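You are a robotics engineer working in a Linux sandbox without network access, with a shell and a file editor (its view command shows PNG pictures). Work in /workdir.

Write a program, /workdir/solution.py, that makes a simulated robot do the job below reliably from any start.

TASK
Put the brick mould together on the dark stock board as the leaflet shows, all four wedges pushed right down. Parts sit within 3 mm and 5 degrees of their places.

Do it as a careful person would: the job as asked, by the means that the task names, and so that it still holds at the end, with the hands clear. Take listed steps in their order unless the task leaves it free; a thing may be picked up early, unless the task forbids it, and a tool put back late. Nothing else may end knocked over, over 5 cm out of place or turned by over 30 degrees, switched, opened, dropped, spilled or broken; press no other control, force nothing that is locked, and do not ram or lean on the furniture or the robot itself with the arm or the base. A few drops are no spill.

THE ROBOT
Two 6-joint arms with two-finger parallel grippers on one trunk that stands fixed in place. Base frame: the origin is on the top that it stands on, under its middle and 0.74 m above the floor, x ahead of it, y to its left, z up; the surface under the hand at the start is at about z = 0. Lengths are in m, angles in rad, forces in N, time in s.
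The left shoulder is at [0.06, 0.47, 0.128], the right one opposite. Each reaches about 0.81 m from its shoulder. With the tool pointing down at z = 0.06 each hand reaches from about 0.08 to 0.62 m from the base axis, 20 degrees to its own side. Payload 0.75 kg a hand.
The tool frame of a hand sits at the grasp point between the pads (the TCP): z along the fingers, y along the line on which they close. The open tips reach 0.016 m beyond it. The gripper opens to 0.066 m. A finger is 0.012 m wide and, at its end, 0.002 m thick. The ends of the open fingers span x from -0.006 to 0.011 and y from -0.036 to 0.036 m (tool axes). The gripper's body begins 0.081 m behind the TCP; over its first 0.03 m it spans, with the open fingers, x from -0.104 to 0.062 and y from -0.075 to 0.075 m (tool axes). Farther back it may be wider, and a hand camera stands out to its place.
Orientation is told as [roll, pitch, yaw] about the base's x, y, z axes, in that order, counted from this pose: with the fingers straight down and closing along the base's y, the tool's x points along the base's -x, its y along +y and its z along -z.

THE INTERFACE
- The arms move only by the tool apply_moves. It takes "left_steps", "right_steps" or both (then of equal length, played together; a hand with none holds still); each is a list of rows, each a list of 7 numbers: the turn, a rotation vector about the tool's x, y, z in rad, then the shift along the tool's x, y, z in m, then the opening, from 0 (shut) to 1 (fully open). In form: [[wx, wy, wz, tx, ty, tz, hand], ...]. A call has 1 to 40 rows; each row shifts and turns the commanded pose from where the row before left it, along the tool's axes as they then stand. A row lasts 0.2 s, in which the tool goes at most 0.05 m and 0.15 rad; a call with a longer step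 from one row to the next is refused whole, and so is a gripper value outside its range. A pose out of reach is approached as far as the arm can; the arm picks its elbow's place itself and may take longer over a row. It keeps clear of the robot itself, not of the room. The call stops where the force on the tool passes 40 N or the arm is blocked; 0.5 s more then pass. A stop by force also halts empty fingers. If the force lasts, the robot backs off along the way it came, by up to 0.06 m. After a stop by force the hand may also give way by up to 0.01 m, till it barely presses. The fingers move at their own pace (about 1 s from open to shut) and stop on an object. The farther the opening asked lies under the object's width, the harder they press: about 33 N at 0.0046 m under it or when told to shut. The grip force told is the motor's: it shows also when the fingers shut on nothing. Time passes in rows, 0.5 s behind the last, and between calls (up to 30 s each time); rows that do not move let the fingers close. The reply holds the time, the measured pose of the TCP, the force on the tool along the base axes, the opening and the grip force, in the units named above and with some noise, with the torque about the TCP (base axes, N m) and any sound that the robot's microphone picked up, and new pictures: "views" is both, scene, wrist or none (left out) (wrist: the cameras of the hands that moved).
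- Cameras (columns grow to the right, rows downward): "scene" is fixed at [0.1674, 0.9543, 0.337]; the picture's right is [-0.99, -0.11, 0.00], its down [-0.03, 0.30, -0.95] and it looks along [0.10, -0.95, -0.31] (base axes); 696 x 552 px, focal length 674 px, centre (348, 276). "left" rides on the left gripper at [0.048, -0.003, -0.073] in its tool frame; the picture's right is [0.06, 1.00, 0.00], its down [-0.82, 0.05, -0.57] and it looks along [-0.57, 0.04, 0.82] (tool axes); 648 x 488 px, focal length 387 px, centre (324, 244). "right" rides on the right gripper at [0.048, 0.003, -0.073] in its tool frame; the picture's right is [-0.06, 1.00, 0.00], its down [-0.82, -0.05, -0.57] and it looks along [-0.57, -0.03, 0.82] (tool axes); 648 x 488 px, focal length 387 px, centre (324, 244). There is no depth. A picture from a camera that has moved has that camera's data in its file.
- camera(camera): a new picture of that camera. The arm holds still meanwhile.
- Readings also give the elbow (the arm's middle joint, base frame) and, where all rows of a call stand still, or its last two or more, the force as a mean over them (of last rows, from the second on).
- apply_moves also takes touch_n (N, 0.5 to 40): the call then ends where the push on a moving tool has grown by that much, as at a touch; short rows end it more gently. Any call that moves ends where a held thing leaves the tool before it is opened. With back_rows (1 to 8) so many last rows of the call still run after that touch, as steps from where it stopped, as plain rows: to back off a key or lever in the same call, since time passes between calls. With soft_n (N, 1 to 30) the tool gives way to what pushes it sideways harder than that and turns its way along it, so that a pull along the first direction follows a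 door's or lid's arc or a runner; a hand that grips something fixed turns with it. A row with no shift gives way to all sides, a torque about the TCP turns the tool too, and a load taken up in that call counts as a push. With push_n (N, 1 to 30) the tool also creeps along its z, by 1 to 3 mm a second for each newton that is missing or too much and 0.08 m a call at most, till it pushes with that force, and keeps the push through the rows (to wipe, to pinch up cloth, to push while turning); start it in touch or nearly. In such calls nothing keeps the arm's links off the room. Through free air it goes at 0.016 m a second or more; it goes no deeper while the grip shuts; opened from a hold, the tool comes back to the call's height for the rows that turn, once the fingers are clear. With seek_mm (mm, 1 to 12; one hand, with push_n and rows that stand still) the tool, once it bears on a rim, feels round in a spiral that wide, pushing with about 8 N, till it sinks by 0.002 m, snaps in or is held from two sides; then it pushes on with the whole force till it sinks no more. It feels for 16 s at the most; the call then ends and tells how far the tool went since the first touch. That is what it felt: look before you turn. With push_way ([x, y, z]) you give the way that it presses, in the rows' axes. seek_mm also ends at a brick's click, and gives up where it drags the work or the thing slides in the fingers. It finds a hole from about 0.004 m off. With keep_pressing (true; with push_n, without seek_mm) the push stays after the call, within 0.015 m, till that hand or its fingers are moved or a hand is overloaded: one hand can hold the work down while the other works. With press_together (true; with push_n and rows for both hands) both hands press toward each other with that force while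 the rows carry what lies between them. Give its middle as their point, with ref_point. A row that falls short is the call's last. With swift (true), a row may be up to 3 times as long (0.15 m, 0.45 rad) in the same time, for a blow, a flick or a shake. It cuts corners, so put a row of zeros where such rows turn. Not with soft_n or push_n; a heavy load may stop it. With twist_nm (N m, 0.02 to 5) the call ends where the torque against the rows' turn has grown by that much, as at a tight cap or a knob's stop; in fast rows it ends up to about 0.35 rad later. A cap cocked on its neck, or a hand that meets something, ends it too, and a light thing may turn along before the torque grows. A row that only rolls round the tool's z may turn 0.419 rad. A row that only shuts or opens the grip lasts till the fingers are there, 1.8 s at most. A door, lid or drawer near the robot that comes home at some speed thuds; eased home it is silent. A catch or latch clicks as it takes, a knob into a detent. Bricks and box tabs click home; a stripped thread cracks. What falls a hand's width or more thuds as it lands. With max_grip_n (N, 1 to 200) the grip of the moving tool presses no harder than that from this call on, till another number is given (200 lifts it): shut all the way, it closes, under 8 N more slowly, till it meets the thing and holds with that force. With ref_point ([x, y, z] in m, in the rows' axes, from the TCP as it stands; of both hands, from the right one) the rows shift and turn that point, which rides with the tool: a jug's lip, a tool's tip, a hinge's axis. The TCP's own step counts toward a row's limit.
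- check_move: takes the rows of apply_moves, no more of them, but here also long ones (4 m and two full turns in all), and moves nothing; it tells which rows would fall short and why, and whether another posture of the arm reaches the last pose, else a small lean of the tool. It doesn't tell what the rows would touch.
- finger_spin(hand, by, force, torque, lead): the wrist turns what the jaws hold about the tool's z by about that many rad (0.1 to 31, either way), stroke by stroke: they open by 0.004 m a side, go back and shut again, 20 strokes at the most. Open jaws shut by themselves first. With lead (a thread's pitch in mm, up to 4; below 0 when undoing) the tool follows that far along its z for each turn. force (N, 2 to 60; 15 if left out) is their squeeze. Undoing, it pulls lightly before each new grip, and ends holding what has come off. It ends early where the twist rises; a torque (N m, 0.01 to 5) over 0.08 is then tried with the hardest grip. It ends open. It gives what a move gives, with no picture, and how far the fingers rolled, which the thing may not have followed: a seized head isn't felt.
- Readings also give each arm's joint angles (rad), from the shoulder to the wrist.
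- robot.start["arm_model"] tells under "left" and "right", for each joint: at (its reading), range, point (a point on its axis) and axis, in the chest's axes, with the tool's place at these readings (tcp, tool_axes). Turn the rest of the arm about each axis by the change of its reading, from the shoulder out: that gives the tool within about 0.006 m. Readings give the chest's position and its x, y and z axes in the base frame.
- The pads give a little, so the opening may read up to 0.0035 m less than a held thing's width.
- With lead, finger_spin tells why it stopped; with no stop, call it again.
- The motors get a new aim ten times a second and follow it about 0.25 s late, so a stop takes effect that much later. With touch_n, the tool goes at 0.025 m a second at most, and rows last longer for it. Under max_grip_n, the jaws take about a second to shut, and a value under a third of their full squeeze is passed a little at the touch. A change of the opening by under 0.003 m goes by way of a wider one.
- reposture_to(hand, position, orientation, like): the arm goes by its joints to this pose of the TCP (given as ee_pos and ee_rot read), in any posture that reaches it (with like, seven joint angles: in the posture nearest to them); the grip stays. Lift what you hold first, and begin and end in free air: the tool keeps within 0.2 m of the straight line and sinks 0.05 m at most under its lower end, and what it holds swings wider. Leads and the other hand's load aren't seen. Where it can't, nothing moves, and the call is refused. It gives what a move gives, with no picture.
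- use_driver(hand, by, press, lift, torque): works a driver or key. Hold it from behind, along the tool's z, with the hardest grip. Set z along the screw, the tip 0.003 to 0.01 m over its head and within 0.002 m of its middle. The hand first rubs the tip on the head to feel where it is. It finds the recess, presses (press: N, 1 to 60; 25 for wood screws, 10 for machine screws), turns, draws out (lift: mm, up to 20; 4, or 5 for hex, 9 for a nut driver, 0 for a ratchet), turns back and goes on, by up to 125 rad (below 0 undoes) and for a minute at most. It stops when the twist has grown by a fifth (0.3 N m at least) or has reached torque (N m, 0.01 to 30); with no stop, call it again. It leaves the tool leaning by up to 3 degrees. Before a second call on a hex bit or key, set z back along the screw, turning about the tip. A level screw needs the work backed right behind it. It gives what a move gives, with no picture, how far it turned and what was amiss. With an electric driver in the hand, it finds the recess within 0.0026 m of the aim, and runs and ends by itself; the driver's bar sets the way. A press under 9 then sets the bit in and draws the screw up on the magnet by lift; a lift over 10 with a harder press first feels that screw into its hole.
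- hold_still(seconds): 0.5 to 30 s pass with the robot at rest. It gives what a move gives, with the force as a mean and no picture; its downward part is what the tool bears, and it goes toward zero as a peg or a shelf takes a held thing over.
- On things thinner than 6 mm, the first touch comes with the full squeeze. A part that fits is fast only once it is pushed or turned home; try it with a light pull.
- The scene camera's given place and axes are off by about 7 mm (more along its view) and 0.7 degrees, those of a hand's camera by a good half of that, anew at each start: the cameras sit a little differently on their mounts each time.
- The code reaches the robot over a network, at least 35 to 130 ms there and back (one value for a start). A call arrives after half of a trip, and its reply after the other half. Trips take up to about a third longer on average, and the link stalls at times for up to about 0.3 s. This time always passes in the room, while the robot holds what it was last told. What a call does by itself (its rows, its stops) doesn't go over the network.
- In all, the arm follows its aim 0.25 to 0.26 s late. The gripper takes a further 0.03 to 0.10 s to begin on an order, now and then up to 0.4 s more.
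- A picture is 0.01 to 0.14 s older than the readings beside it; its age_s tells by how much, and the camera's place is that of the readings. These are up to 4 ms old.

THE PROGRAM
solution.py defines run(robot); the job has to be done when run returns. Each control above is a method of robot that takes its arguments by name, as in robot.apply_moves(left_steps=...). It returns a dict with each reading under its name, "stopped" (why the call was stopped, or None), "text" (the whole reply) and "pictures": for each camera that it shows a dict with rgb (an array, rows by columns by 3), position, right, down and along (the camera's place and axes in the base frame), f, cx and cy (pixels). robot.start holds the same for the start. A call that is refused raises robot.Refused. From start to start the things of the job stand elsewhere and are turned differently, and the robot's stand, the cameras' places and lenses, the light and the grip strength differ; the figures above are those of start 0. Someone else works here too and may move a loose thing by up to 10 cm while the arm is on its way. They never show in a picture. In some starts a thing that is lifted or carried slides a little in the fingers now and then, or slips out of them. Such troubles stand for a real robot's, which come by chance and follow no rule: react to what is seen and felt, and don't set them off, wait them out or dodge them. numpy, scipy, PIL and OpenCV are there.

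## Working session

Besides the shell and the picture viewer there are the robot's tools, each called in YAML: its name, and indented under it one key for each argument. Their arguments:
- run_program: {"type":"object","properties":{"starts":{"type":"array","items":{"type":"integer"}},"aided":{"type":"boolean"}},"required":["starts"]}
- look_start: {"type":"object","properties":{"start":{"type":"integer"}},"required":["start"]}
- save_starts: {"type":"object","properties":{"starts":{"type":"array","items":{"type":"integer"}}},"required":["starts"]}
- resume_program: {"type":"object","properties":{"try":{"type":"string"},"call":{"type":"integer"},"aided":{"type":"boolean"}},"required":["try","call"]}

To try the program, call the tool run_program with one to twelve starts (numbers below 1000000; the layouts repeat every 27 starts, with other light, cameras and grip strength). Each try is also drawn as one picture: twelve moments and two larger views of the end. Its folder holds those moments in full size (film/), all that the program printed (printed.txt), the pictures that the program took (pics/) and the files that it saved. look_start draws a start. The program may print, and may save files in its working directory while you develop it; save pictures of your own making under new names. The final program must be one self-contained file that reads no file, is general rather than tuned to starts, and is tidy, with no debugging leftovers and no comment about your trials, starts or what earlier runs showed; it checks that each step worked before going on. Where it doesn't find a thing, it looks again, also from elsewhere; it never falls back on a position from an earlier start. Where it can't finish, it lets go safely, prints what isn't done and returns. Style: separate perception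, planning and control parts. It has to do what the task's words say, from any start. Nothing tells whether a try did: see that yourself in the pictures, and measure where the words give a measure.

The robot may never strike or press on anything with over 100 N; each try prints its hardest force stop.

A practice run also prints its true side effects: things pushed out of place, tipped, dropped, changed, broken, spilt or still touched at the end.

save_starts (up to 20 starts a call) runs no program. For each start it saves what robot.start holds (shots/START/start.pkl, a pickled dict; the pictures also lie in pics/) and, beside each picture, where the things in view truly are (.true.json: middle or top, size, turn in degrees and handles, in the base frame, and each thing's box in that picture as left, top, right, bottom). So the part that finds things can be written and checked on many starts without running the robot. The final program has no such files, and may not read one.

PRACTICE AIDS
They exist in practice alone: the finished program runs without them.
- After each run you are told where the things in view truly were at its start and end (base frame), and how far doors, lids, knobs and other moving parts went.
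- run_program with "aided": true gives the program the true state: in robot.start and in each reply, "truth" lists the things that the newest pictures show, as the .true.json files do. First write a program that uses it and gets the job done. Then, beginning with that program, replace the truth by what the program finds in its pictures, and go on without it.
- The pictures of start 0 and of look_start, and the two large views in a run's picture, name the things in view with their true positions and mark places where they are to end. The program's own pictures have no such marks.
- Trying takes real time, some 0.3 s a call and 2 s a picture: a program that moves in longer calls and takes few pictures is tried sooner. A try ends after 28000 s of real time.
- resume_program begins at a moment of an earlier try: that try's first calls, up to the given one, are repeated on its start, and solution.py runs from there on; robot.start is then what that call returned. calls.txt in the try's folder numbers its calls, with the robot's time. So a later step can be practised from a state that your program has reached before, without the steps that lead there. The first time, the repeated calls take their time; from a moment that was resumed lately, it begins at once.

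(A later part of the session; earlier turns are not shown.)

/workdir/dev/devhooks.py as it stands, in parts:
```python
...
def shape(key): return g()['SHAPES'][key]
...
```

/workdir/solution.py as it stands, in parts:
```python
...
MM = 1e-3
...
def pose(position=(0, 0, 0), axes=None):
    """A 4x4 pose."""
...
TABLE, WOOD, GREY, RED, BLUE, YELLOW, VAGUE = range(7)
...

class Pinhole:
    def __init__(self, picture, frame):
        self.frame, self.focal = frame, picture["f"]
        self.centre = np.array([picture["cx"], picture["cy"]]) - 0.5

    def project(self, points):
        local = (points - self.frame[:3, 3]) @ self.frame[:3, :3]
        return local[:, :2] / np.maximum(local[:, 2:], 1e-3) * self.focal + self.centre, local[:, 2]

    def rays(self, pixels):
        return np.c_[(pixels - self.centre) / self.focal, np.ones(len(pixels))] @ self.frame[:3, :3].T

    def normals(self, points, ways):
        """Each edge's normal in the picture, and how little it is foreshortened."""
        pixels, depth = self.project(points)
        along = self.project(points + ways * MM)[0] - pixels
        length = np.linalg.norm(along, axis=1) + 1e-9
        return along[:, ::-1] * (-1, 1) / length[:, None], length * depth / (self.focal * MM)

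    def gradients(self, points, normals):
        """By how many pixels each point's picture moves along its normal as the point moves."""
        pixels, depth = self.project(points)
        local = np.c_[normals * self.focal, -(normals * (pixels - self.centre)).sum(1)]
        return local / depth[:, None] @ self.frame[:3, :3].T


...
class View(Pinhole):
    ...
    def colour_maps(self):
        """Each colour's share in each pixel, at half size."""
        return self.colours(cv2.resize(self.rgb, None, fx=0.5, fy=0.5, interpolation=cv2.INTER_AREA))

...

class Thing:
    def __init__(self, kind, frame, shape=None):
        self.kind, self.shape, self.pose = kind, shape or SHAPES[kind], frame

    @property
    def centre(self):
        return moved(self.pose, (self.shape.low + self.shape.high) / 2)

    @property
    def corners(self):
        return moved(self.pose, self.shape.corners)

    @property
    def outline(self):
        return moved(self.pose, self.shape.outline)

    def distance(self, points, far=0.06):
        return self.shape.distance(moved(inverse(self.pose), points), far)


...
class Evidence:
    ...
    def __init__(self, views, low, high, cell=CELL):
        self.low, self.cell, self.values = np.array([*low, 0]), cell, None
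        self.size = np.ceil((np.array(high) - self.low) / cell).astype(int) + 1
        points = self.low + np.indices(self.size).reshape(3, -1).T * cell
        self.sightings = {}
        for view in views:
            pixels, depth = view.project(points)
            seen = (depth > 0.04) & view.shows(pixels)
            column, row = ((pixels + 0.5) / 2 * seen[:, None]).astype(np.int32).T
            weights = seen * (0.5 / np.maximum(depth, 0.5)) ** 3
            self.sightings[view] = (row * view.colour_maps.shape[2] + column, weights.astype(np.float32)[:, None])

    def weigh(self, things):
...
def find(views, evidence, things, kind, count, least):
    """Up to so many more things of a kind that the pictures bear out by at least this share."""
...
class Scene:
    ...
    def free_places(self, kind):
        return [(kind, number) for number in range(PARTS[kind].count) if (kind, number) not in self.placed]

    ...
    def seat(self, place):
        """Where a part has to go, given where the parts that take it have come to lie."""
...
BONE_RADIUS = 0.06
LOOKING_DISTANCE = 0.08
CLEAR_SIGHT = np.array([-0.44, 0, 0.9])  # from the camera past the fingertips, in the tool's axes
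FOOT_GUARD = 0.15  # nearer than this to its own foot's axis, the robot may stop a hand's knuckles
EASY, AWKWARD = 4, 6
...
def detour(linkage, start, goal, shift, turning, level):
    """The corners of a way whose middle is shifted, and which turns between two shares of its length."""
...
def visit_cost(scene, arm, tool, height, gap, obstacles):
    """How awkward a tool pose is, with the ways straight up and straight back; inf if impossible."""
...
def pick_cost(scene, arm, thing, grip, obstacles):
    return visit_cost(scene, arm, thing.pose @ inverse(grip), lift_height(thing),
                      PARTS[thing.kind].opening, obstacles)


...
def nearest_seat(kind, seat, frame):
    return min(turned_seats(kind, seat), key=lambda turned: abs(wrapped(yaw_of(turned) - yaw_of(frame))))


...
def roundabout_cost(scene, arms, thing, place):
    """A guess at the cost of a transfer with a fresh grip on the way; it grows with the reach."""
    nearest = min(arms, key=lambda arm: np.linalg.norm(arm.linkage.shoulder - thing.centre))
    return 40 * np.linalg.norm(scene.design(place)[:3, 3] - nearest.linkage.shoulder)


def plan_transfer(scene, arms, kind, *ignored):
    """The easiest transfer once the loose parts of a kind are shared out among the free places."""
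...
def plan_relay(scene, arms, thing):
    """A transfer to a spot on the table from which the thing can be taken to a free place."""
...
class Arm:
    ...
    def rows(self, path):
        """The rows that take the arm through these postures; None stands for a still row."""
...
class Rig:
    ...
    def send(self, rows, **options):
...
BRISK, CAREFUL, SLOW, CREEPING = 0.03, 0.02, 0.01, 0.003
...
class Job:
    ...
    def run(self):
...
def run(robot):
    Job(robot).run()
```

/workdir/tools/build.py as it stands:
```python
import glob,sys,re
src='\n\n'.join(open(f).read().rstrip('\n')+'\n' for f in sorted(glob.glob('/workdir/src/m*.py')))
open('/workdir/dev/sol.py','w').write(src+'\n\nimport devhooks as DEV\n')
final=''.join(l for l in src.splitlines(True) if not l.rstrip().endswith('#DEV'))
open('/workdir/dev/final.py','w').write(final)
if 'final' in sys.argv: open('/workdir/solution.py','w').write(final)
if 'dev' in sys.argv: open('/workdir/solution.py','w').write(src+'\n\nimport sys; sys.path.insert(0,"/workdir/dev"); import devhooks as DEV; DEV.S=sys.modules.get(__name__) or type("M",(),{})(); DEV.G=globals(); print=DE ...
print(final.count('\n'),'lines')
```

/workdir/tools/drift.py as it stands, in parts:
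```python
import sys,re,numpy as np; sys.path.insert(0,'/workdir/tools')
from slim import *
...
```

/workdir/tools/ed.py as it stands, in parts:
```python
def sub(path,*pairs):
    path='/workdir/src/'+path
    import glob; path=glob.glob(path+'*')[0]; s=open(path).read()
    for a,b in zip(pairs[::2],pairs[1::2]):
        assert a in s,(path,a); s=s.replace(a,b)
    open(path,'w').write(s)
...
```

```bash
cd /workdir; sed -n 1480,1990p solution.py
```

```text
    """A step went wrong in a way that calls for a fresh look."""


class Mishap(Setback):
    """A setback after which anything may lie anywhere."""


class NoWay(Setback):
    """A setback in which nothing has moved."""


def read_tool(reply, hand):
    return tool_pose(reply[f"{hand}_ee_pos"], *reply[f"{hand}_ee_rot"])


def read_mount(reply, hand):
    """The camera's nominal pose on the gripper."""
    picture = reply["pictures"][hand]
    axes = np.array([picture["right"], picture["down"], picture["along"]]).T
    camera = pose(picture["position"], Rotation.from_matrix(axes).as_matrix())
    return inverse(read_tool(reply, hand)) @ camera


class Arm:
    """One arm's state, and the lead by which its commands make up for sag and friction."""

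    FRICTION = np.array([2.3, 3, 1.5, 2, 2.8, 3.2]) * 1e-3

    def __init__(self, hand, start):
        self.hand, self.partner = hand, None
        self.linkage = Linkage(start["arm_model"][hand], np.array(start["chest position"]))
        self.calibration = Calibration(self.linkage, read_mount(start, hand))
        self.aim = read_tool(start, hand)
        self.q = self.linkage.joints(self.aim)
        self.gap, self.opening = start[f"{hand}_finger_gap"], FULL_GAP
        self.way, self.bias = np.array([0.0, 1, 1, 0, 0, 0]), np.zeros(6)
        self.held, self.grip, self.watching = None, None, False
        self.failed_grips, self.barred_poses = [], []

    @property
    def tool(self):
        return self.calibration.tool(self.q)

    @property
    def body(self):
        return Thing("hand", self.tool, hand_shape(FULL_GAP / MM))

    @property
    def load(self):
        return self.held and (self.held.shape, self.grip)

    def own_side(self, q):
        """A posture given for the left arm, mirrored if this is the right one."""
        return np.array(q) * (1 if self.hand == "left" else np.array([-1, 1, 1, -1, 1, -1]))

    def is_barred(self, tool):
        """Whether the hand has been stopped on its way to a pose much like this one."""
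        return any((np.abs(difference(barred, tool)) < spreads(10, 6)).all() for barred in self.barred_poses)

    def hulls(self):
        """Sets of points whose convex hulls cover the arm."""
        _, elbow, wrist = self.linkage.chain(self.q)
        block = box(1, 1, (-1, 1)) * 0.045
        return ([moved(self.tool, points) for points in finger_hulls(self.gap) + [c * MM for c in BODY_HULLS]]
                + [np.vstack([elbow + block, joint + block]) for joint in (wrist, self.linkage.shoulder)])

    def lead(self, q):
        upper, fore = np.sin(q[1]), np.sin(q[1] + q[2])
        sag = np.array([0, 0.018 * upper + 0.0125 * fore, 0.008 * fore, 0, 0, 0])
        sag *= 1 + (PARTS[self.held.kind].heft if self.held else 0)
        return self.bias - sag + (self.FRICTION + 0.75 * np.abs(sag)) * self.way

    def skid(self, depth):
        """How far the soft arm's hand slides outwards when it aims so deep under what it bears on."""
        outwards = (self.tool[:3, 3] - self.linkage.shoulder) * (1, 1, 0)
        return 0.14 * max(0, depth) * outwards / np.linalg.norm(outwards)

    def row(self, q=None):
        """The row that takes the arm to a posture, or holds it still."""
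        step = np.zeros(6)
        if q is not None:
            step = difference(self.aim, self.linkage.tool(q + self.lead(q)))
            excess = max(1, np.linalg.norm(step[:3]) / 0.049, np.linalg.norm(step[3:]) / 0.148)
            step = (step / excess).round(4)
            self.aim = nudged(self.aim, step)
        return [*step[3:].tolist(), *step[:3].tolist(), round(min(1.0, self.opening / FULL_GAP), 4)]

    def rows(self, path):
        """The rows that take the arm through these postures; None stands for a still row."""
        rows, last = [], self.q.copy()
        for q in path:
            if q is not None:
                moving = np.abs(q - last) > 8e-4
                self.way[moving], last[moving] = np.sign(q - last)[moving], q[moving]
            rows.append(self.row(q))
        return rows

    def trembling_rows(self, q):
        """Rows that leave each joint in the middle of its band of friction, by a dying tremor."""
        rows = []
        for swing in np.r_[0, np.repeat(np.linspace(1.9, 0.4, 10) * (-1) ** np.arange(10), 2), 0]:
            self.way = swing * np.array([1.0, 1, -1, 1, 1, 1])
            rows.append(self.row(q))
        return rows

    def note(self, reply):
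        self.q = self.linkage.joints(read_tool(reply, self.hand))
        self.gap = reply[f"{self.hand}_finger_gap"]
        if self.held:
            self.held.pose = self.tool @ self.grip

    def learn(self, gain):
        """Takes into the lead what the arm, at rest in free air, trails its command by."""
        miss = self.linkage.joints(self.aim) - self.q - self.lead(self.q)
        self.bias = np.clip(self.bias + gain * miss, -0.05, 0.05)


class Rig:
    """Both arms, and the calls that move them."""

    def __init__(self, robot):
        self.robot = robot
        self.arms = left, right = [Arm(hand, robot.start) for hand in HANDS]
        left.partner, right.partner = right, left

    def send(self, rows, **options):
        try:
            reply = self.robot.apply_moves(**{f"{arm.hand}_steps": rows[arm] for arm in rows}, **options)
        except self.robot.Refused as refusal:
            for arm in rows:
                arm.aim = arm.linkage.tool(arm.q + arm.lead(arm.q))
            raise Setback(f"a move was refused: {refusal}") from refusal
        for arm in self.arms:
            arm.note(reply)
            if arm in rows and reply["stopped"]:
                arm.aim, arm.bias = read_tool(reply, arm.hand), np.zeros(6)
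        if reply["stopped"]:
            raise Mishap(reply["stopped"])
        return reply

    def follow(self, paths, look=False, free=True):
        """Moves each arm through its postures; free tells that nothing is to be touched."""
        length = max(map(len, paths.values())) + look
        for first in range(0, length, 40):
            last = min(first + 40, length)
            rows = {arm: arm.rows((path + [None] * length)[first:last]) for arm, path in paths.items()}
            reply = self.send(rows, views="wrist" if look and last == length else "none")
        for arm in paths if free else ():
            arm.learn(0.6)
        return reply

    @staticmethod
    def shot(arm, reply):
        return Shot(arm.calibration, reply["pictures"][arm.hand], arm.q, arm.gap, arm.partner.hulls())

    def look(self, arm):
        """A shot from this hand, and one from the other if that is watching."""
        arms = [arm] + [arm.partner] * arm.partner.watching
        reply = self.follow({each: [] for each in arms}, look=True, free=False)
        return [self.shot(each, reply) for each in arms]

    def line(self, arm, tool, stride, free=True):
        """Moves the tool straight to a pose."""
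        start = arm.tool
        step = difference(start, tool)
        count = max(3, int(max(np.linalg.norm(step[:3]), np.linalg.norm(step[3:]) / 3.3) / stride) + 1)
        path = [arm.calibration.joints(blend(start, tool, (k + 1) / count)) for k in range(count)]
        if min(map(arm.linkage.slack, path)) < min(0, arm.linkage.slack(arm.q)) - 0.06:
            raise Setback("a pose is out of reach")
        self.follow({arm: path}, free=free)

    def steer(self, arm, tool, key, stride=4 * MM, free=True):
        """Like line, but leaves a tiny turn undone and brings the key point home by a shift alone."""
        if np.linalg.norm(difference(arm.tool, tool)[3:]) < 0.005:
            tool = shifted(arm.tool, moved(tool, key) - moved(arm.tool, key))
        self.line(arm, tool, stride, free)

    def settle(self, arm, tool):
        """Brings the tool to a pose close by, as exactly as the joints allow."""
        self.send({arm: arm.trembling_rows(arm.calibration.joints(tool))})
        arm.learn(0.75)

    def set_fingers(self, arm, opening):
        arm.opening = opening
        self.follow({arm: [None] * 3}, free=False)


# ======================================================================================
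# The job
# ======================================================================================

# Postures of the left arm; the right one mirrors them. Together they see the whole table.
SURVEY = [(-1.02, 0.02, 0.95, 0, 2.02, 0.5), (-0.77, 0.28, 0.8, 0, 1.51, 1.77), (0.1, 0.09, 0.89, 0, 1.93, 2.51),
          (-0.26, 0.1, 0.84, 0, 2.08, 1.19), (0.19, -0.38, 1.62, 0, 2.06, 0.25),
          (-0.47, -0.48, 1.69, 0, 1.99, -1.02), (-0.07, 0.55, 0.42, 0, 2.0, -2.46)]
PARKED = (0, -0.25, 1.5, 0, 1.89, 0)
BRISK, CAREFUL, SLOW, CREEPING = 0.03, 0.02, 0.01, 0.003
PATIENCE, MOST_STEPS = 16, 30
CLEAR_HEIGHT = 0.125
WIDE_SEARCH, NARROW_SEARCH = (14, 9, 6, 4, 3), (8, 5, 4, 3)


class Job:
    def __init__(self, robot):
        self.rig = Rig(robot)
        self.arms = self.rig.arms
        self.scene = Scene([arm.linkage.shoulder for arm in self.arms])
        self.chance = np.random.default_rng(0)
        self.surveys, self.stale, self.transfer = 0, True, NO_TRANSFER

    def survey(self):
        """Both arms picture the whole table, each time from other places."""
        shots = []
        for arm in self.arms:
            self.park(arm)
            arm.opening = FULL_GAP
        for posture in SURVEY:
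            change = self.chance.uniform(-1, 1, 6) * (0.05, 0, 0, 0, 0.08, 0.4) * bool(self.surveys)
            paths = {arm: joint_path(arm, [arm.q, arm.own_side(posture + change)], 0.04) for arm in self.arms}
            reply = self.rig.follow(paths, look=True)
            shots += [self.rig.shot(arm, reply) for arm in self.arms]
        self.rig.follow({arm: joint_path(arm, [arm.q, arm.own_side(PARKED)], 0.04) for arm in self.arms})
        self.surveys += 1
        if not self.scene.board:
            for arm in self.arms:
                calibration = arm.calibration
                pictures = [shot.picture for shot in shots if shot.calibration is calibration]
                calibration.mount = find_mount(pictures, arm.gap, calibration.mount)
                calibration.colour_cast = colour_cast(pictures)
        views = [View(shot) for shot in shots]
        if not self.scene.board and not find_board(views, self.scene):
            raise Setback("the board is not to be seen")
        take_stock(views, self.scene, self.chance)
        self.stale = False

    def travel(self, arm, goal):
        """Takes the arm to a posture by a way that keeps clear of everything."""
        obstacles = self.scene.without(arm.held) + [arm.partner.body]
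        corners = plan_route(self.scene, arm, arm.q, goal, max(arm.gap, arm.opening), obstacles, arm.load)
        if corners is None:
            raise NoWay("no clear way was found")
        arm.watching = False
        self.rig.follow({arm: joint_path(arm, corners, CAREFUL if arm.held else BRISK)})
        if not arm.held:
            arm.calibration.slop = np.zeros(6)

    def park(self, arm):
        if self.scene.board and np.abs(arm.q - arm.own_side(PARKED)).max() > 0.1:
            self.travel(arm, arm.own_side(PARKED))

    def watch(self, arm, seat):
        """Takes an arm to where it sees the other's part from the side, which that hand's camera can't."""
        worker = arm.partner
        tool = seat @ inverse(worker.grip)
        hands = [Thing("hand", frame, worker.body.shape)
                 for frame in (worker.tool, tool, backed(tool, LOOKING_DISTANCE))]
        nearest = min(worker.held.corners[:, 1], key=lambda y: abs(y - arm.linkage.shoulder[1]))
        point = (seat[0, 3], 0.7 * nearest + 0.3 * seat[1, 3], worker.held.centre[2] - 0.03)
        posture = plan_lookout(self.scene, arm, point, self.scene.things + hands)
        if posture is not None:
            arm.opening = FULL_GAP
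            with contextlib.suppress(NoWay):
                self.travel(arm, posture)
                arm.watching = True

    def sight(self, arm, thing, slop, reaches):
        """Measures a loose thing from where the arm is, and notices what has been moved."""
        view, before = View(self.rig.look(arm)[0]), thing.pose
        share = register([view], self.scene, slop, reaches, thing, leeway(thing, self.scene.things))
        lost = set(strays(view, self.scene)) | ({thing} if share < 0.5 else set())
        if lost:
            self.scene.forget(lost)
            self.transfer = NO_TRANSFER
            find_missing([view], self.scene, before[:2, 3] - 0.25, before[:2, 3] + 0.25, 0.6)
            raise Setback("something has been moved")

    def sight_held(self, arm, slop, reaches):
        """Measures how the part sits in the fingers, and where the hand is."""
        shots, thing = self.rig.look(arm), arm.held
        views = find_in_hand(shots, self.scene, thing, slop, reaches)
        if not views:
            raise Mishap(f"the {thing.kind} is not to be seen in the hand")
        arm.grip = inverse(arm.tool) @ thing.pose

    def grasp(self, arm, thing, grip):
        """Closes in on a loose part, measuring it twice on the way, and shuts the fingers on it."""
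        part = PARTS[thing.kind]

        def short_by(distance):
            return backed(thing.pose @ inverse(grip), distance)

        self.park(arm.partner)
        arm.opening = part.opening
        self.travel(arm, arm.calibration.joints(short_by(LOOKING_DISTANCE)))
        self.sight(arm, thing, MOVED_ARM, WIDE_SEARCH)
        self.rig.line(arm, short_by(35 * MM), SLOW)
        self.sight(arm, thing, STEADY_ARM, NARROW_SEARCH)
        for distance in (10 * MM, 4 * MM, 0):
            self.rig.steer(arm, short_by(distance), PAD, 5 * MM)
            if difference(arm.tool, short_by(distance))[2] > 6 * MM:
                arm.barred_poses = arm.barred_poses[-3:] + [short_by(0)]
                raise Setback("the fingers were stopped on their way")
        self.rig.set_fingers(arm, 0)
        if not -5 * MM < arm.gap - part.width < 2 * MM:
            raise Mishap(f"the fingers did not close on the {thing.kind}")
        arm.held, arm.grip = thing, between_pads(inverse(arm.tool) @ thing.pose, grip)

    def lift(self, arm):
        self.rig.line(arm, raised(arm.tool, lift_height(arm.held)), SLOW)
        self.sight_held(arm, MOVED_ARM, WIDE_SEARCH)

    def align(self, arm, seat, height):
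        """Brings the held part to rest at this height over its seat."""
        for attempt in range(4):
            self.rig.settle(arm, raised(seat @ inverse(arm.grip), height))
            miss = sideways_miss(arm.held, seat)
            if miss < (0.7 + 0.2 * attempt) * MM:
                return

    def wiggle(self, arm, seat, height):
        """Works the held part to and fro, mostly across its width, while it is pressed to this height."""
        along = 0 if arm.held.kind == "yoke" else 3 * MM
        sways = [np.sin(k * np.pi / 20) * np.array([along * np.cos(k * np.pi / 4), 4.5 * MM * np.sin(k * np.pi / 4), 0])
                 for k in range(1, 21)]
        path = [arm.calibration.joints(seat @ pose(sway + UP * height) @ inverse(arm.grip)) for sway in sways]
        self.rig.follow({arm: path}, free=False)

    def sink(self, arm, seat, height):
        """Moves the held part towards this height over its seat, and tells the height it got to."""
        key = moved(arm.grip, arm.held.shape.low * UP)
        tool = shifted(seat @ inverse(arm.grip), UP * height - arm.skid(-height))
        self.rig.steer(arm, tool, key, CREEPING, free=False)
        return height_over(arm.held, seat)

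    def enter(self, arm, seat):
        """Lets the held part a little way into its guides. One that catches shifts in the fingers."""
        entry = PARTS[arm.held.kind].entry
        if self.sink(arm, seat, entry - 7 * MM) > entry - 4.5 * MM:
            self.sink(arm, seat, entry - 10 * MM)
        expected = arm.held.pose
        self.sight_held(arm, STEADY_ARM, NARROW_SEARCH)
        return np.linalg.norm(difference(expected, arm.held.pose)[:3]) < 3 * MM

    def lower(self, arm, place, seat):
        """Lets the held part down into its seat and presses it home. Tells whether it got there."""
        kind, part = arm.held.kind, PARTS[arm.held.kind]
        heights = list(np.arange(part.entry - 7 * MM, 3 * MM, -0.014))
        if len(heights) > 1:
            if not self.enter(arm, seat):
                return False
            del heights[0]
        if kind == "wedge":  # once in its hole, it draws the yoke into line with the board
            seat = nearest_seat(kind, self.scene.design(place), seat)
        for height in heights + [-part.press]:
            left, allowed = self.sink(arm, seat, height), height + 5.5 * MM if height > 0 else 1.5 * MM
            if left > allowed or kind == "yoke" and left > -0.5 * MM:
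                self.wiggle(arm, seat, left - 7 * MM)
                if height_over(arm.held, seat) > allowed:
                    return False
        return True

    def let_go(self, arm):
        """Stops pressing, opens the fingers and draws back to where the thing can be seen."""
        thing = arm.held
        self.rig.line(arm, arm.tool, SLOW, free=False)
        arm.held = None
        self.rig.set_fingers(arm, min(FULL_GAP, PARTS[thing.kind].width + 0.014))
        self.rig.line(arm, backed(arm.tool, LOOKING_DISTANCE), SLOW)

    def offer(self, arm, place):
        """Brings the held part to rest just clear of its guides, and returns its seat."""
        thing, entry = arm.held, PARTS[place[0]].entry
        seat = nearest_seat(thing.kind, self.scene.seat(place), thing.pose)
        self.rig.line(arm, raised(seat @ inverse(arm.grip), entry + 12 * MM), SLOW)
        self.sight_held(arm, STEADY_ARM, NARROW_SEARCH)
        seat = nearest_seat(thing.kind, self.scene.seat(place), thing.pose)
        self.align(arm, seat, entry + 8 * MM)
        return seat

    def take_back(self, arm, seat):
        """Lifts the held part out of its guides, however it has turned in the fingers, and measures it."""
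        def shortfall():
            return seat[2, 3] + PARTS[arm.held.kind].entry + 8 * MM - arm.held.corners[:, 2].min()

        for _ in range(3):
            self.rig.line(arm, reachable_above(arm, shortfall() + 8 * MM), SLOW)
            self.sight_held(arm, MOVED_ARM, WIDE_SEARCH)
            if shortfall() < 4 * MM:
                return

    def put(self, arm, place):
        """Carries the held part to its place, lets it in, and checks how it sits."""
        thing, kind = arm.held, place[0]
        cost, seat = best_seat(self.scene, arm, place, arm.grip, self.scene.without(thing), arm.q[5])
        if cost == np.inf:
            raise Setback(f"the {kind} cannot be put in as it is held")
        self.travel(arm, arm.calibration.joints(raised(seat @ inverse(arm.grip), PARTS[kind].hover)))
        self.watch(arm.partner, seat)
        self.sight_held(arm, MOVED_ARM, WIDE_SEARCH)
        for _ in range(5):
            seat = self.offer(arm, place)
            if self.lower(arm, place, seat):
                break
            self.take_back(arm, seat)
        else:
            raise Setback(f"the {kind} will not go in")
        self.let_go(arm)
        thing.pose = seat
        views = [View(shot) for shot in self.rig.look(arm)]
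        share = register(views, self.scene, MOVED_ARM, NARROW_SEARCH, thing, LET_GO)
        if share < 0.4 or not self.scene.accept(thing):
            raise Mishap(f"the {kind} does not look right in its place")

    def set_down(self, arm, spot):
        """Puts the held part down on the table in this pose."""
        self.travel(arm, arm.calibration.joints(raised(spot @ inverse(arm.grip), PARTS[arm.held.kind].hover)))
        with contextlib.suppress(Mishap):
            self.sight_held(arm, MOVED_ARM, WIDE_SEARCH)
        self.rig.line(arm, raised(spot @ inverse(arm.grip), 15 * MM), SLOW)
        self.align(arm, spot, 10 * MM)
        self.rig.steer(arm, raised(spot @ inverse(arm.grip), -3 * MM), PAD, CREEPING, free=False)
        self.leave(arm, spot)

    def drag(self, arm, spot):
        """Slides the held part over the table to this pose."""
        self.rig.line(arm, raised(spot @ inverse(arm.grip), 2 * MM), SLOW / 2, free=False)
        self.leave(arm, spot)

    def leave(self, arm, spot):
        """Lets go of a part that should now rest on the table in this pose, and measures it."""
        thing = arm.held
        self.let_go(arm)
        thing.pose = spot
        self.sight(arm, thing, MOVED_ARM, WIDE_SEARCH)

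    def recover(self):
        """Brings the hands up into free air, and sets down what they still hold."""
        for arm in self.arms:
            if arm.held and arm.gap < PARTS[arm.held.kind].width - 6 * MM:
                self.scene.forget([arm.held])
                arm.held, self.stale = None, True
            if not arm.held and not arm.opening:
                self.rig.set_fingers(arm, min(FULL_GAP, arm.gap + 0.014))
            rise = max(0.19 - arm.tool[2, 3], CLEAR_HEIGHT - arm.held.outline[:, 2].min() if arm.held else 0)
            if rise > 0.01:
                self.rig.line(arm, reachable_above(arm, rise), SLOW)
        for arm in (arm for arm in self.arms if arm.watching):
            self.park(arm)
        for arm in (arm for arm in self.arms if arm.held):
            _, spot = plan_set_down(self.scene, arm, arm.held, arm.grip)
            if spot is None:
                raise Setback(f"there is no room to set the {arm.held.kind} down")
            self.set_down(arm, spot)

    def advance(self, kind):
        """Puts a part of this kind in, or moves a thing so that this can be done."""
        _, arm, thing, grip, goal, place, dragged = self.transfer = plan_next(self.scene, self.arms, kind)
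        if not arm:
            raise Mishap(f"no {kind} is to be seen within reach")
        self.grasp(arm, thing, grip)
        if dragged:
            self.drag(arm, goal)
        elif place:
            self.lift(arm)
            self.put(arm, place)
        else:
            self.lift(arm)
            self.set_down(arm, goal)
        self.transfer = NO_TRANSFER

    def work(self):
        """Does all that is left to do, and looks the finished mould over."""
        for _ in range(MOST_STEPS):
            if self.stale or any(map(self.scene.missing, PARTS)) and self.surveys < 2:
                self.survey()
            elif self.scene.left_to_do:
                self.advance(self.scene.left_to_do[0])
                self.stale = not self.scene.left_to_do
            else:
                return

    def withdraw(self):
        """Lowers anything still held onto what lies under it, and takes the hands away."""
        for arm in self.arms:
            with contextlib.suppress(Setback):
                if arm.held:
                    self.rig.line(arm, raised(arm.tool, -room_below(self.scene, arm.held)), SLOW, free=False)
                    self.let_go(arm)
                self.park(arm)

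    def run(self):
        for attempt in range(PATIENCE + 1):
            try:
                if attempt:
                    self.recover()
                if attempt < PATIENCE:
                    self.work()
                break
            except Setback as setback:
                print("Setback:", setback)
                self.stale |= isinstance(setback, Mishap)
                if self.transfer.arm:
                    self.transfer.arm.failed_grips.append(self.transfer.grip)
                self.transfer = NO_TRANSFER
        self.withdraw()
        left = self.scene.left_to_do
        print("Not done, still to be put in: " + ", ".join(left) if left else "Done: the mould is together.")


def run(robot):
    Job(robot).run()
```

```bash
cd /workdir; cp -r src out/src_030; awk 'length>110 {print FILENAME":"FNR": "length": "$0}' src/m*.py | grep -v '#DEV'; cat tools/ed.py; grep -n "#DEV" src/m6_job.py src/m5_control.py | head -60
```

```text
src/m3b_view.py:1: 111: CHROMA = np.float32([(-0.23, -0.22), (0.16, -0.45), (-0.07, -0.06), (0.75, -0.3), (-0.48, 0.35), (0.1, -1.35)])
src/m3d_find.py:43: 114:             self.sightings[view] = (row * view.colour_maps.shape[2] + column, weights.astype(np.float32)[:, None])
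src/m3e_scene.py:119: 112:     scene.leaflets = find(views, evidence, scene.fixtures + [scene.board], "leaflet", 1, 0.08) or scene.leaflets
src/m3e_scene.py:135: 113:             seats = [nearest_seat(lost.kind, scene.seat(place), below) for place in scene.free_places(lost.kind)]
src/m4_plan.py:79: 112:         corners = detour(arm.linkage, start, goal, shift, turning, level=load and (attempt < 30 or attempt % 3))
src/m4_plan.py:179: 115:         options.append((0.05 * turn ** 2 + visit_cost(scene, arm, tool, part.hover, part.width + 0.014, obstacles),
src/m4_plan.py:227: 117:     costs = [[min(transfer.cost, roundabout_cost(scene, arms, thing, place)) for transfer, place in zip(row, places)]
src/m4_plan.py:239: 116:     totals = (cost + pick_cost(scene, arm, thing, grip, obstacles) for cost, arm, grip in options if cost < AWKWARD)
src/m4_plan.py:333: 114:     yield from (plan_relay(scene, arms, thing) for thing in others if plan_transfer(scene, arms, kind, thing).arm)
src/m6_job.py:6: 113: SURVEY = [(-1.02, 0.02, 0.95, 0, 2.02, 0.5), (-0.77, 0.28, 0.8, 0, 1.51, 1.77), (0.1, 0.09, 0.89, 0, 1.93, 2.51),
src/m6_job.py:143: 120:         sways = [np.sin(k * np.pi / 20) * np.array([along * np.cos(k * np.pi / 4), 4.5 * MM * np.sin(k * np.pi / 4), 0])
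def sub(path,*pairs):
    path='/workdir/src/'+path
    import glob; path=glob.glob(path+'*')[0]; s=open(path).read()
    for a,b in zip(pairs[::2],pairs[1::2]):
        assert a in s,(path,a); s=s.replace(a,b)
    open(path,'w').write(s)
def cut(path,a,b,new):
    import glob; path=glob.glob('/workdir/src/'+path+'*')[0]
    s=open(path).read(); i=s.index(a); j=s.index(b,i) if b else len(s); open(path,'w').write(s[:i]+new+s[j:])
src/m6_job.py:48:        DEV.surveyed(self, views)  #DEV
src/m6_job.py:74:        print("   lookout", posture)  #DEV
src/m6_job.py:86:        DEV.saw(self, "sight", arm, [view], thing, before)  #DEV
src/m6_job.py:96:        before = thing.pose  #DEV
src/m6_job.py:98:        DEV.saw(self, "held", arm, views or [View(shot) for shot in shots], thing, before)  #DEV
src/m6_job.py:121:        print("   grasp miss", (difference(arm.tool, short_by(0)) * 1e3).round(1))  #DEV
src/m6_job.py:136:            print(f"   align {attempt} miss {miss * 1e3:.1f} dz {(arm.held.pose[2, 3] - seat[2, 3] - height) * 1e3:.1f}")  #DEV
src/m6_job.py:153:        print(f"   lower {height * 1e3:.0f} at {height_over(arm.held, seat) * 1e3:.1f} miss {sideways_miss(arm.held, seat) * 1e3:.1f}", DEV.force(arm))  #DEV
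src/m6_job.py:179:                print(f"   wiggled at {height_over(arm.held, seat) * 1e3:.1f} miss {sideways_miss(arm.held, seat) * 1e3:.1f}", DEV.force(arm))  #DEV
src/m6_job.py:222:        DEV.checkpoint(self)  #DEV
src/m6_job.py:234:        DEV.saw(self, "placed", arm, views, thing, seat)  #DEV
src/m6_job.py:284:        DEV.planned(self.transfer)  #DEV
src/m6_job.py:299:            DEV.checkpoint(self)  #DEV
src/m6_job.py:337:    return DEV.run(robot)  #DEV
```

```bash
cd /workdir; export OMP_NUM_THREADS=1 OPENBLAS_NUM_THREADS=1; cat > /tmp/e.py <<'EOF'
import sys
sys.path.insert(0,'/workdir/tools')
from ed import *
sub('m3b','''CHROMA = np.float32([(-0.23, -0.22), (0.16, -0.45), (-0.07, -0.06), (0.75, -0.3), (-0.48, 0.35), (0.1, -1.35)])
CHROMA_SPREAD = np.float32([(0.07, 0.07), (0.11, 0.17), (0.06, 0.07), (0.2, 0.2), (0.18, 0.17), (0.14, 0.33)])
''','''# The logarithms of red over green and of blue over green, for the colours TABLE to YELLOW.
CHROMA = np.float32([(-0.23, -0.22), (0.16, -0.45), (-0.07, -0.06),
                     (0.75, -0.3), (-0.48, 0.35), (0.1, -1.35)])
CHROMA_SPREAD = np.float32([(0.07, 0.07), (0.11, 0.17), (0.06, 0.07),
                            (0.2, 0.2), (0.18, 0.17), (0.14, 0.33)])
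''','''class Pinhole:
''','''class Pinhole:
    """A picture's camera, standing in the given frame."""

''')
sub('m3c','''class Thing:
''','''class Thing:
    """A shape in a pose."""

''')
sub('m3d','''            weights = seen * (0.5 / np.maximum(depth, 0.5)) ** 3
            self.sightings[view] = (row * view.colour_maps.shape[2] + column, weights.astype(np.float32)[:, None])
''','''            weights = (seen * (0.5 / np.maximum(depth, 0.5)) ** 3).astype(np.float32)
            self.sightings[view] = (row * view.colour_maps.shape[2] + column, weights[:, None])
''')
sub('m3e','''    scene.leaflets = find(views, evidence, scene.fixtures + [scene.board], "leaflet", 1, 0.08) or scene.leaflets
''','''    found = find(views, evidence, scene.fixtures + [scene.board], "leaflet", 1, 0.08)
    scene.leaflets = found or scene.leaflets
''','''            seats = [nearest_seat(lost.kind, scene.seat(place), below) for place in scene.free_places(lost.kind)]
''','''            seats = [nearest_seat(lost.kind, scene.seat(place), below)
                     for place in scene.free_places(lost.kind)]
''')
sub('m4','''        corners = detour(arm.linkage, start, goal, shift, turning, level=load and (attempt < 30 or attempt % 3))
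''','''        level = load and (attempt < 30 or attempt % 3)
        corners = detour(arm.linkage, start, goal, shift, turning, level)
''','''        options.append((0.05 * turn ** 2 + visit_cost(scene, arm, tool, part.hover, part.width + 0.014, obstacles),
                        seat))
''','''        cost = visit_cost(scene, arm, tool, part.hover, part.width + RELEASE, obstacles)
        options.append((0.05 * turn ** 2 + cost, seat))
''','''    costs = [[min(transfer.cost, roundabout_cost(scene, arms, thing, place)) for transfer, place in zip(row, places)]
             for row, thing in zip(table, things)]
''','''    costs = [[min(transfer.cost, roundabout_cost(scene, arms, thing, place))
              for transfer, place in zip(row, places)] for row, thing in zip(table, things)]
''','''    totals = (cost + pick_cost(scene, arm, thing, grip, obstacles) for cost, arm, grip in options if cost < AWKWARD)
''','''    totals = (cost + pick_cost(scene, arm, thing, grip, obstacles)
              for cost, arm, grip in options if cost < AWKWARD)
''','''    yield from (plan_relay(scene, arms, thing) for thing in others if plan_transfer(scene, arms, kind, thing).arm)
''','''    hindrances = (thing for thing in others if plan_transfer(scene, arms, kind, thing).arm)
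    yield from (plan_relay(scene, arms, thing) for thing in hindrances)
''','''LOOKING_DISTANCE = 0.08
''','''LOOKING_DISTANCE = 0.08
RELEASE = 0.014  # how much wider than a part the fingers open to let it go
''')
sub('m5','''    def send(self, rows, **options):
''','''    def send(self, rows, **options):
        """Plays each arm's rows. A call that is refused or stopped is a setback."""
''')
sub('m6','''SURVEY = [(-1.02, 0.02, 0.95, 0, 2.02, 0.5), (-0.77, 0.28, 0.8, 0, 1.51, 1.77), (0.1, 0.09, 0.89, 0, 1.93, 2.51),
          (-0.26, 0.1, 0.84, 0, 2.08, 1.19), (0.19, -0.38, 1.62, 0, 2.06, 0.25),
          (-0.47, -0.48, 1.69, 0, 1.99, -1.02), (-0.07, 0.55, 0.42, 0, 2.0, -2.46)]
''','''SURVEY = [(-1.02, 0.02, 0.95, 0, 2.02, 0.5), (-0.77, 0.28, 0.8, 0, 1.51, 1.77),
          (0.1, 0.09, 0.89, 0, 1.93, 2.51), (-0.26, 0.1, 0.84, 0, 2.08, 1.19),
          (0.19, -0.38, 1.62, 0, 2.06, 0.25), (-0.47, -0.48, 1.69, 0, 1.99, -1.02),
          (-0.07, 0.55, 0.42, 0, 2.0, -2.46)]
''','''BRISK, CAREFUL, SLOW, CREEPING = 0.03, 0.02, 0.01, 0.003
''','''BRISK, CAREFUL, SLOW, CREEPING = 0.03, 0.02, 0.01, 0.003  # the tool's way in one row
''','''        along = 0 if arm.held.kind == "yoke" else 3 * MM
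        sways = [np.sin(k * np.pi / 20) * np.array([along * np.cos(k * np.pi / 4), 4.5 * MM * np.sin(k * np.pi / 4), 0])
                 for k in range(1, 21)]
''','''        along = 0 if arm.held.kind == "yoke" else 3 * MM
        sways = [np.sin(angle / 5) * np.array([along * np.cos(angle), 4.5 * MM * np.sin(angle), 0])
                 for angle in np.arange(1, 21) * np.pi / 4]
''','''PARTS[thing.kind].width + 0.014''','''PARTS[thing.kind].width + RELEASE''','''arm.gap + 0.014''','''arm.gap + RELEASE''',
'''class Job:
''','''class Job:
    """The steps of the job, each checked by a look, and what to do when one goes wrong."""

''','''    def run(self):
''','''    def run(self):
        """Works on through setbacks for as long as patience lasts, and tells what is left undone."""
''')
EOF
python3 /tmp/e.py && python3 tools/build.py final && awk 'length>110' solution.py | wc -l; python3 -m pyflakes solution.py 2>&1 | head; python3 -c "import solution"; grep -n "DEV\|print(" solution.py; md5sum solution.py; cp solution.py out/final_031.py
```

```text
2008 lines
0
python3.13: No module named pyflakes
1997:                print("Setback:", setback)
2004:        print("Not done, still to be put in: " + ", ".join(left) if left else "Done: the mould is together.")
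296509382d4d13f6593b726e679fa79b  solution.py
```

run_program:
  starts: [200,201,202,203,204,205]

```text
start 200: the program ran to its end; ended at 805 s after 323 calls; force stops 0; side effects: none; picture: runs/031_start200/film.png
truly, at the start (base frame, m): frog block middle [0.116, 0.16, 0.01], turned 53.0 degrees; mould side middle [0.325, 0.349, 0.041], turned -6.0 degrees; mould end middle [0.276, 0.412, 0.041], turned -98.0 degrees; steel yoke middle [0.261, 0.501, 0.022], turned 120.0 degrees; wedge middle [0.392, 0.413, 0.031], turned -91.0 degrees; wedge middle [0.549, 0.321, 0.031], turned -141.0 degrees; mould side middle [0.352, -0.129, 0.041], turned -180.0 degrees; mould end middle [0.267, -0.19, 0.041], turned -90.0 degrees; steel yoke middle [0.248, -0.305, 0.022], turned 161.0 degrees; wedge middle [0.381, -0.254, 0.031], turned 118.0 degrees; wedge middle [0.432, -0.351, 0.031], turned -38.0 degrees; wedge holder middle [0.46, -0.205, 0.024], turned -90.0 degrees; wedge holder middle [0.46, 0.445, 0.024], turned -90.0 degrees; leaflet middle [0.692, 0.17, 0.133], turned -92.0 degrees
truly, at the end (base frame, m): frog block middle [0.38, 0.12, 0.042], turned 90.0 degrees; mould side middle [0.443, 0.12, 0.061], turned -90.0 degrees; mould end middle [0.379, 0.243, 0.061], turned -90.0 degrees; steel yoke middle [0.381, 0.279, 0.089], turned 90.0 degrees; wedge middle [0.301, 0.279, 0.092], turned -91.0 degrees; wedge middle [0.46, 0.278, 0.092], turned 180.0 degrees; mould side middle [0.317, 0.121, 0.061], turned 90.0 degrees; mould end middle [0.38, -0.003, 0.061], turned -90.0 degrees; steel yoke middle [0.379, -0.038, 0.089], turned -90.0 degrees; wedge middle [0.458, -0.039, 0.092], turned 90.0 degrees; wedge middle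 [0.3, -0.038, 0.092], turned -1.0 degrees; wedge holder middle [0.46, 0.445, 0.024], turned -90.0 degrees; wedge holder middle [0.46, -0.205, 0.024], turned -90.0 degrees
Done: the mould is together.

start 201: the program ran to its end; ended at 932 s after 359 calls; force stops 0; side effects: none; picture: runs/031_start201/film.png
truly, at the start (base frame, m): frog block middle [0.196, -0.029, 0.01], turned -47.0 degrees; mould side middle [0.379, 0.248, 0.041], turned -2.0 degrees; mould end middle [0.266, 0.294, 0.041], turned -85.0 degrees; steel yoke middle [0.267, 0.368, 0.022], turned -81.0 degrees; wedge middle [0.238, 0.459, 0.031], turned -55.0 degrees; wedge middle [0.368, 0.299, 0.031], turned -177.0 degrees; mould side middle [0.385, -0.212, 0.041], turned 178.0 degrees; mould end middle [0.29, -0.271, 0.041], turned -92.0 degrees; steel yoke middle [0.255, -0.323, 0.022], turned 85.0 degrees; wedge middle [0.534, -0.161, 0.031], turned -54.0 degrees; wedge middle [0.407, -0.371, 0.031], turned 31.0 degrees; wedge holder middle [0.46, -0.305, 0.024], turned -90.0 degrees; wedge holder middle [0.46, 0.345, 0.024], turned -90.0 degrees; leaflet middle [0.699, 0.015, 0.133], turned -93.0 degrees
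truly, at the end (base frame, m): frog block middle [0.38, 0.02, 0.042], turned -90.0 degrees; mould side middle [0.443, 0.02, 0.061], turned -90.0 degrees; mould end middle [0.38, 0.143, 0.061], turned -90.0 degrees; steel yoke middle [0.38, 0.179, 0.089], turned 90.0 degrees; wedge middle [0.459, 0.179, 0.092], turned 0.0 degrees; wedge middle [0.301, 0.179, 0.092], turned -180.0 degrees; mould side middle [0.317, 0.02, 0.061], turned 90.0 degrees; mould end middle [0.38, -0.103, 0.061], turned -90.0 degrees; steel yoke middle [0.382, -0.138, 0.089], turned -90.0 degrees; wedge middle [0.46, -0.139, 0.092], turned 0.0 degrees; wedge middle [0.302, -0.138, 0.092], turned 90.0 degrees; wedge holder middle [0.46, 0.345, 0.024], turned -90.0 degrees; wedge holder middle [0.46, -0.305, 0.024], turned -90.0 degrees
Done: the mould is together.

start 202: the program ran to its end; ended at 945 s after 349 calls; force stops 0; side effects: none; picture: runs/031_start202/film.png
truly, at the start (base frame, m): frog block middle [0.085, 0.197, 0.01], turned 114.0 degrees; mould side middle [0.412, 0.261, 0.041], turned 0.0 degrees; mould end middle [0.305, 0.334, 0.041], turned -91.0 degrees; steel yoke middle [0.314, 0.404, 0.022], turned 100.0 degrees; wedge middle [0.589, 0.412, 0.031], turned -50.0 degrees; wedge middle [0.572, 0.323, 0.031], turned 105.0 degrees; mould side middle [0.382, -0.21, 0.041], turned 176.0 degrees; mould end middle [0.254, -0.306, 0.041], turned -105.0 degrees; steel yoke middle [0.35, -0.436, 0.022], turned -2.0 degrees; wedge middle [0.391, -0.302, 0.031], turned -61.0 degrees; wedge middle [0.594, -0.309, 0.031], turned 145.0 degrees; wedge holder middle [0.46, 0.345, 0.024], turned -90.0 degrees; wedge holder middle [0.46, -0.305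, 0.024], turned -90.0 degrees; leaflet middle [0.707, -0.02, 0.133], turned -89.0 degrees
truly, at the end (base frame, m): frog block middle [0.38, 0.02, 0.042], turned -90.0 degrees; mould side middle [0.444, 0.02, 0.061], turned -90.0 degrees; mould end middle [0.379, 0.143, 0.061], turned -90.0 degrees; steel yoke middle [0.38, 0.179, 0.089], turned -90.0 degrees; wedge middle [0.301, 0.179, 0.092], turned -90.0 degrees; wedge middle [0.46, 0.179, 0.092], turned 90.0 degrees; mould side middle [0.316, 0.02, 0.061], turned 90.0 degrees; mould end middle [0.38, -0.103, 0.061], turned -90.0 degrees; steel yoke middle [0.38, -0.138, 0.089], turned 90.0 degrees; wedge middle [0.301, -0.139, 0.092], turned 0.0 degrees; wedge middle [0.459, -0.138, 0.092], turned -180.0 degrees; wedge holder middle [0.46, 0.345, 0.024], turned -90.0 degrees; wedge holder middle [0.46, -0.305, 0.024], turned -90.0 degrees
Done: the mould is together.

start 203: the program ran to its end; ended at 884 s after 329 calls; force stops 0; side effects: none; picture: runs/031_start203/film.png
truly, at the start (base frame, m): frog block middle [0.492, -0.043, 0.01], turned -110.0 degrees; mould side middle [0.357, 0.212, 0.041], turned 2.0 degrees; mould end middle [0.174, 0.278, 0.041], turned -119.0 degrees; steel yoke middle [0.347, 0.453, 0.022], turned 46.0 degrees; wedge middle [0.449, 0.353, 0.036], turned 158.0 degrees; mould side middle [0.357, -0.268, 0.041], turned 177.0 degrees; mould end middle [0.137, -0.191, 0.041], turned -87.0 degrees; steel yoke middle [0.56, -0.452, 0.022], turned 166.0 degrees; wedge middle [0.244, -0.368, 0.031], turned 117.0 degrees; wedge middle [0.544, -0.319, 0.031], turned -165.0 degrees; wedge holder middle [0.41, -0.355, 0.024], turned -90.0 degrees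; wedge holder middle [0.434, 0.298, 0.024], turned -108.0 degrees; leaflet middle [0.666, -0.03, 0.133], turned -90.0 degrees
truly, at the end (base frame, m): frog block middle [0.33, -0.029, 0.042], turned -90.0 degrees; mould side middle [0.267, -0.031, 0.061], turned 90.0 degrees; mould end middle [0.33, 0.093, 0.061], turned -90.0 degrees; steel yoke middle [0.331, 0.128, 0.089], turned -90.0 degrees; wedge middle [0.41, 0.129, 0.092], turned 90.0 degrees; wedge middle [0.251, 0.128, 0.092], turned -90.0 degrees; mould side middle [0.393, -0.03, 0.061], turned -90.0 degrees; mould end middle [0.33, -0.153, 0.061], turned -90.0 degrees; steel yoke middle [0.33, -0.188, 0.089], turned -89.0 degrees; wedge middle [0.251, -0.189, 0.092], turned -179.0 degrees; wedge middle [0.409, -0.187, 0.092], turned -180.0 degrees; wedge holder middle [0.41, -0.355, 0.024], turned -90.0 degrees; wedge holder middle [0.434, 0.298, 0.024], turned -108.0 degrees
Setback: stopped in row 10 (right hand): the held thing left the tool; the commanded pose is now the measured one
Done: the mould is together.

start 204: the program ran to its end; ended at 810 s after 306 calls; force stops 0; side effects: none; picture: runs/031_start204/film.png
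truly, at the start (base frame, m): frog block middle [0.218, 0.003, 0.01], turned -89.0 degrees; mould side middle [0.377, 0.243, 0.041], turned 3.0 degrees; mould end middle [0.219, 0.319, 0.041], turned -119.0 degrees; steel yoke middle [0.089, 0.189, 0.022], turned -12.0 degrees; wedge middle [0.344, 0.351, 0.031], turned 21.0 degrees; wedge middle [0.331, 0.295, 0.031], turned 16.0 degrees; mould side middle [0.272, -0.202, 0.041], turned 171.0 degrees; mould end middle [0.237, -0.288, 0.041], turned -91.0 degrees; steel yoke middle [0.36, -0.422, 0.022], turned 177.0 degrees; wedge middle [0.404, -0.267, 0.031], turned 160.0 degrees; wedge middle [0.517, -0.384, 0.031], turned -170.0 degrees; wedge holder middle [0.46, -0.305, 0.024], turned -90.0 degrees; wedge holder middle [0.46, 0.345, 0.024], turned -90.0 degrees; leaflet middle [0.655, -0.097, 0.133], turned -93.0 degrees
truly, at the end (base frame, m): frog block middle [0.38, 0.02, 0.042], turned -90.0 degrees; mould side middle [0.444, 0.02, 0.061], turned -90.0 degrees; mould end middle [0.381, 0.143, 0.061], turned -90.0 degrees; steel yoke middle [0.381, 0.178, 0.089], turned 90.0 degrees; wedge middle [0.46, 0.178, 0.092], turned 0.0 degrees; wedge middle [0.301, 0.179, 0.092], turned 0.0 degrees; mould side middle [0.316, 0.02, 0.061], turned 90.0 degrees; mould end middle [0.38, -0.103, 0.061], turned -90.0 degrees; steel yoke middle [0.38, -0.138, 0.089], turned -90.0 degrees; wedge middle [0.46, -0.138, 0.092], turned 179.0 degrees; wedge middle [0.301, -0.138, 0.092], turned -90.0 degrees; wedge holder middle [0.46, 0.345, 0.024], turned -90.0 degrees; wedge holder middle [0.46, -0.305, 0.024], turned -90.0 degrees
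Done: the mould is together.

start 205: the program ran to its end; ended at 1469 s after 371 calls; force stops 0; side effects: none; picture: runs/031_start205/film.png
truly, at the start (base frame, m): frog block middle [0.178, -0.157, 0.01], turned 92.0 degrees; mould side middle [0.405, 0.103, 0.041], turned -1.0 degrees; mould end middle [0.274, 0.187, 0.041], turned -82.0 degrees; steel yoke middle [0.174, 0.304, 0.022], turned 101.0 degrees; wedge middle [0.514, 0.155, 0.031], turned 175.0 degrees; wedge middle [0.54, -0.033, 0.031], turned -95.0 degrees; mould side middle [0.376, -0.376, 0.041], turned -178.0 degrees; mould end middle [0.274, -0.475, 0.041], turned -82.0 degrees; steel yoke middle [0.466, -0.254, 0.022], turned -32.0 degrees; wedge middle [0.543, -0.427, 0.031], turned -108.0 degrees; wedge middle [0.559, -0.482, 0.031], turned -5.0 degrees; wedge holder middle [0.46, 0.195, 0.024], turned -90.0 degrees; wedge holder middle [0.46, -0.455, 0.024], turned -90.0 degrees; leaflet middle [0.692, -0.18, 0.133], turned -94.0 degrees
truly, at the end (base frame, m): frog block middle [0.38, -0.13, 0.042], turned 90.0 degrees; mould side middle [0.317, -0.129, 0.061], turned 90.0 degrees; mould end middle [0.38, -0.007, 0.061], turned -90.0 degrees; steel yoke middle [0.379, 0.029, 0.089], turned -90.0 degrees; wedge middle [0.514, 0.155, 0.031], turned 175.0 degrees; wedge middle [0.51, -0.56, 0.031], turned -120.0 degrees; mould side middle [0.443, -0.129, 0.061], turned -90.0 degrees; mould end middle [0.379, -0.253, 0.061], turned -90.0 degrees; steel yoke middle [0.306, -0.565, 0.011], turned 90.0 degrees; wedge middle [0.543, -0.427, 0.031], turned -108.0 degrees; wedge middle [0.559, -0.482, 0.031], turned -5.0 degrees; wedge holder middle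 [0.46, -0.455, 0.024], turned -90.0 degrees; wedge holder middle [0.46, 0.195, 0.024], turned -90.0 degrees
Setback: stopped in row 1 (right hand): the held thing left the tool; the commanded pose is now the measured one
Setback: no yoke is to be seen within reach
Setback: no yoke is to be seen within reach
Setback: no yoke is to be seen within reach
Setback: no yoke is to be seen within reach
Setback: no yoke is to be seen within reach
Setback: no yoke is to be seen within reach
Setback: no yoke is to be seen within reach
Setback: no yoke is to be seen within reach
Setback: no yoke is to be seen within reach
Setback: no yoke is to be seen within reach
Setback: no yoke is to be seen within reach
Setback: no yoke is to be seen within reach
Setback: no yoke is to be seen within reach
Setback: no yoke is to be seen within reach
Setback: no yoke is to be seen within reach
Not done, still to be put in: yoke, wedge, wedge, wedge, wedge
```

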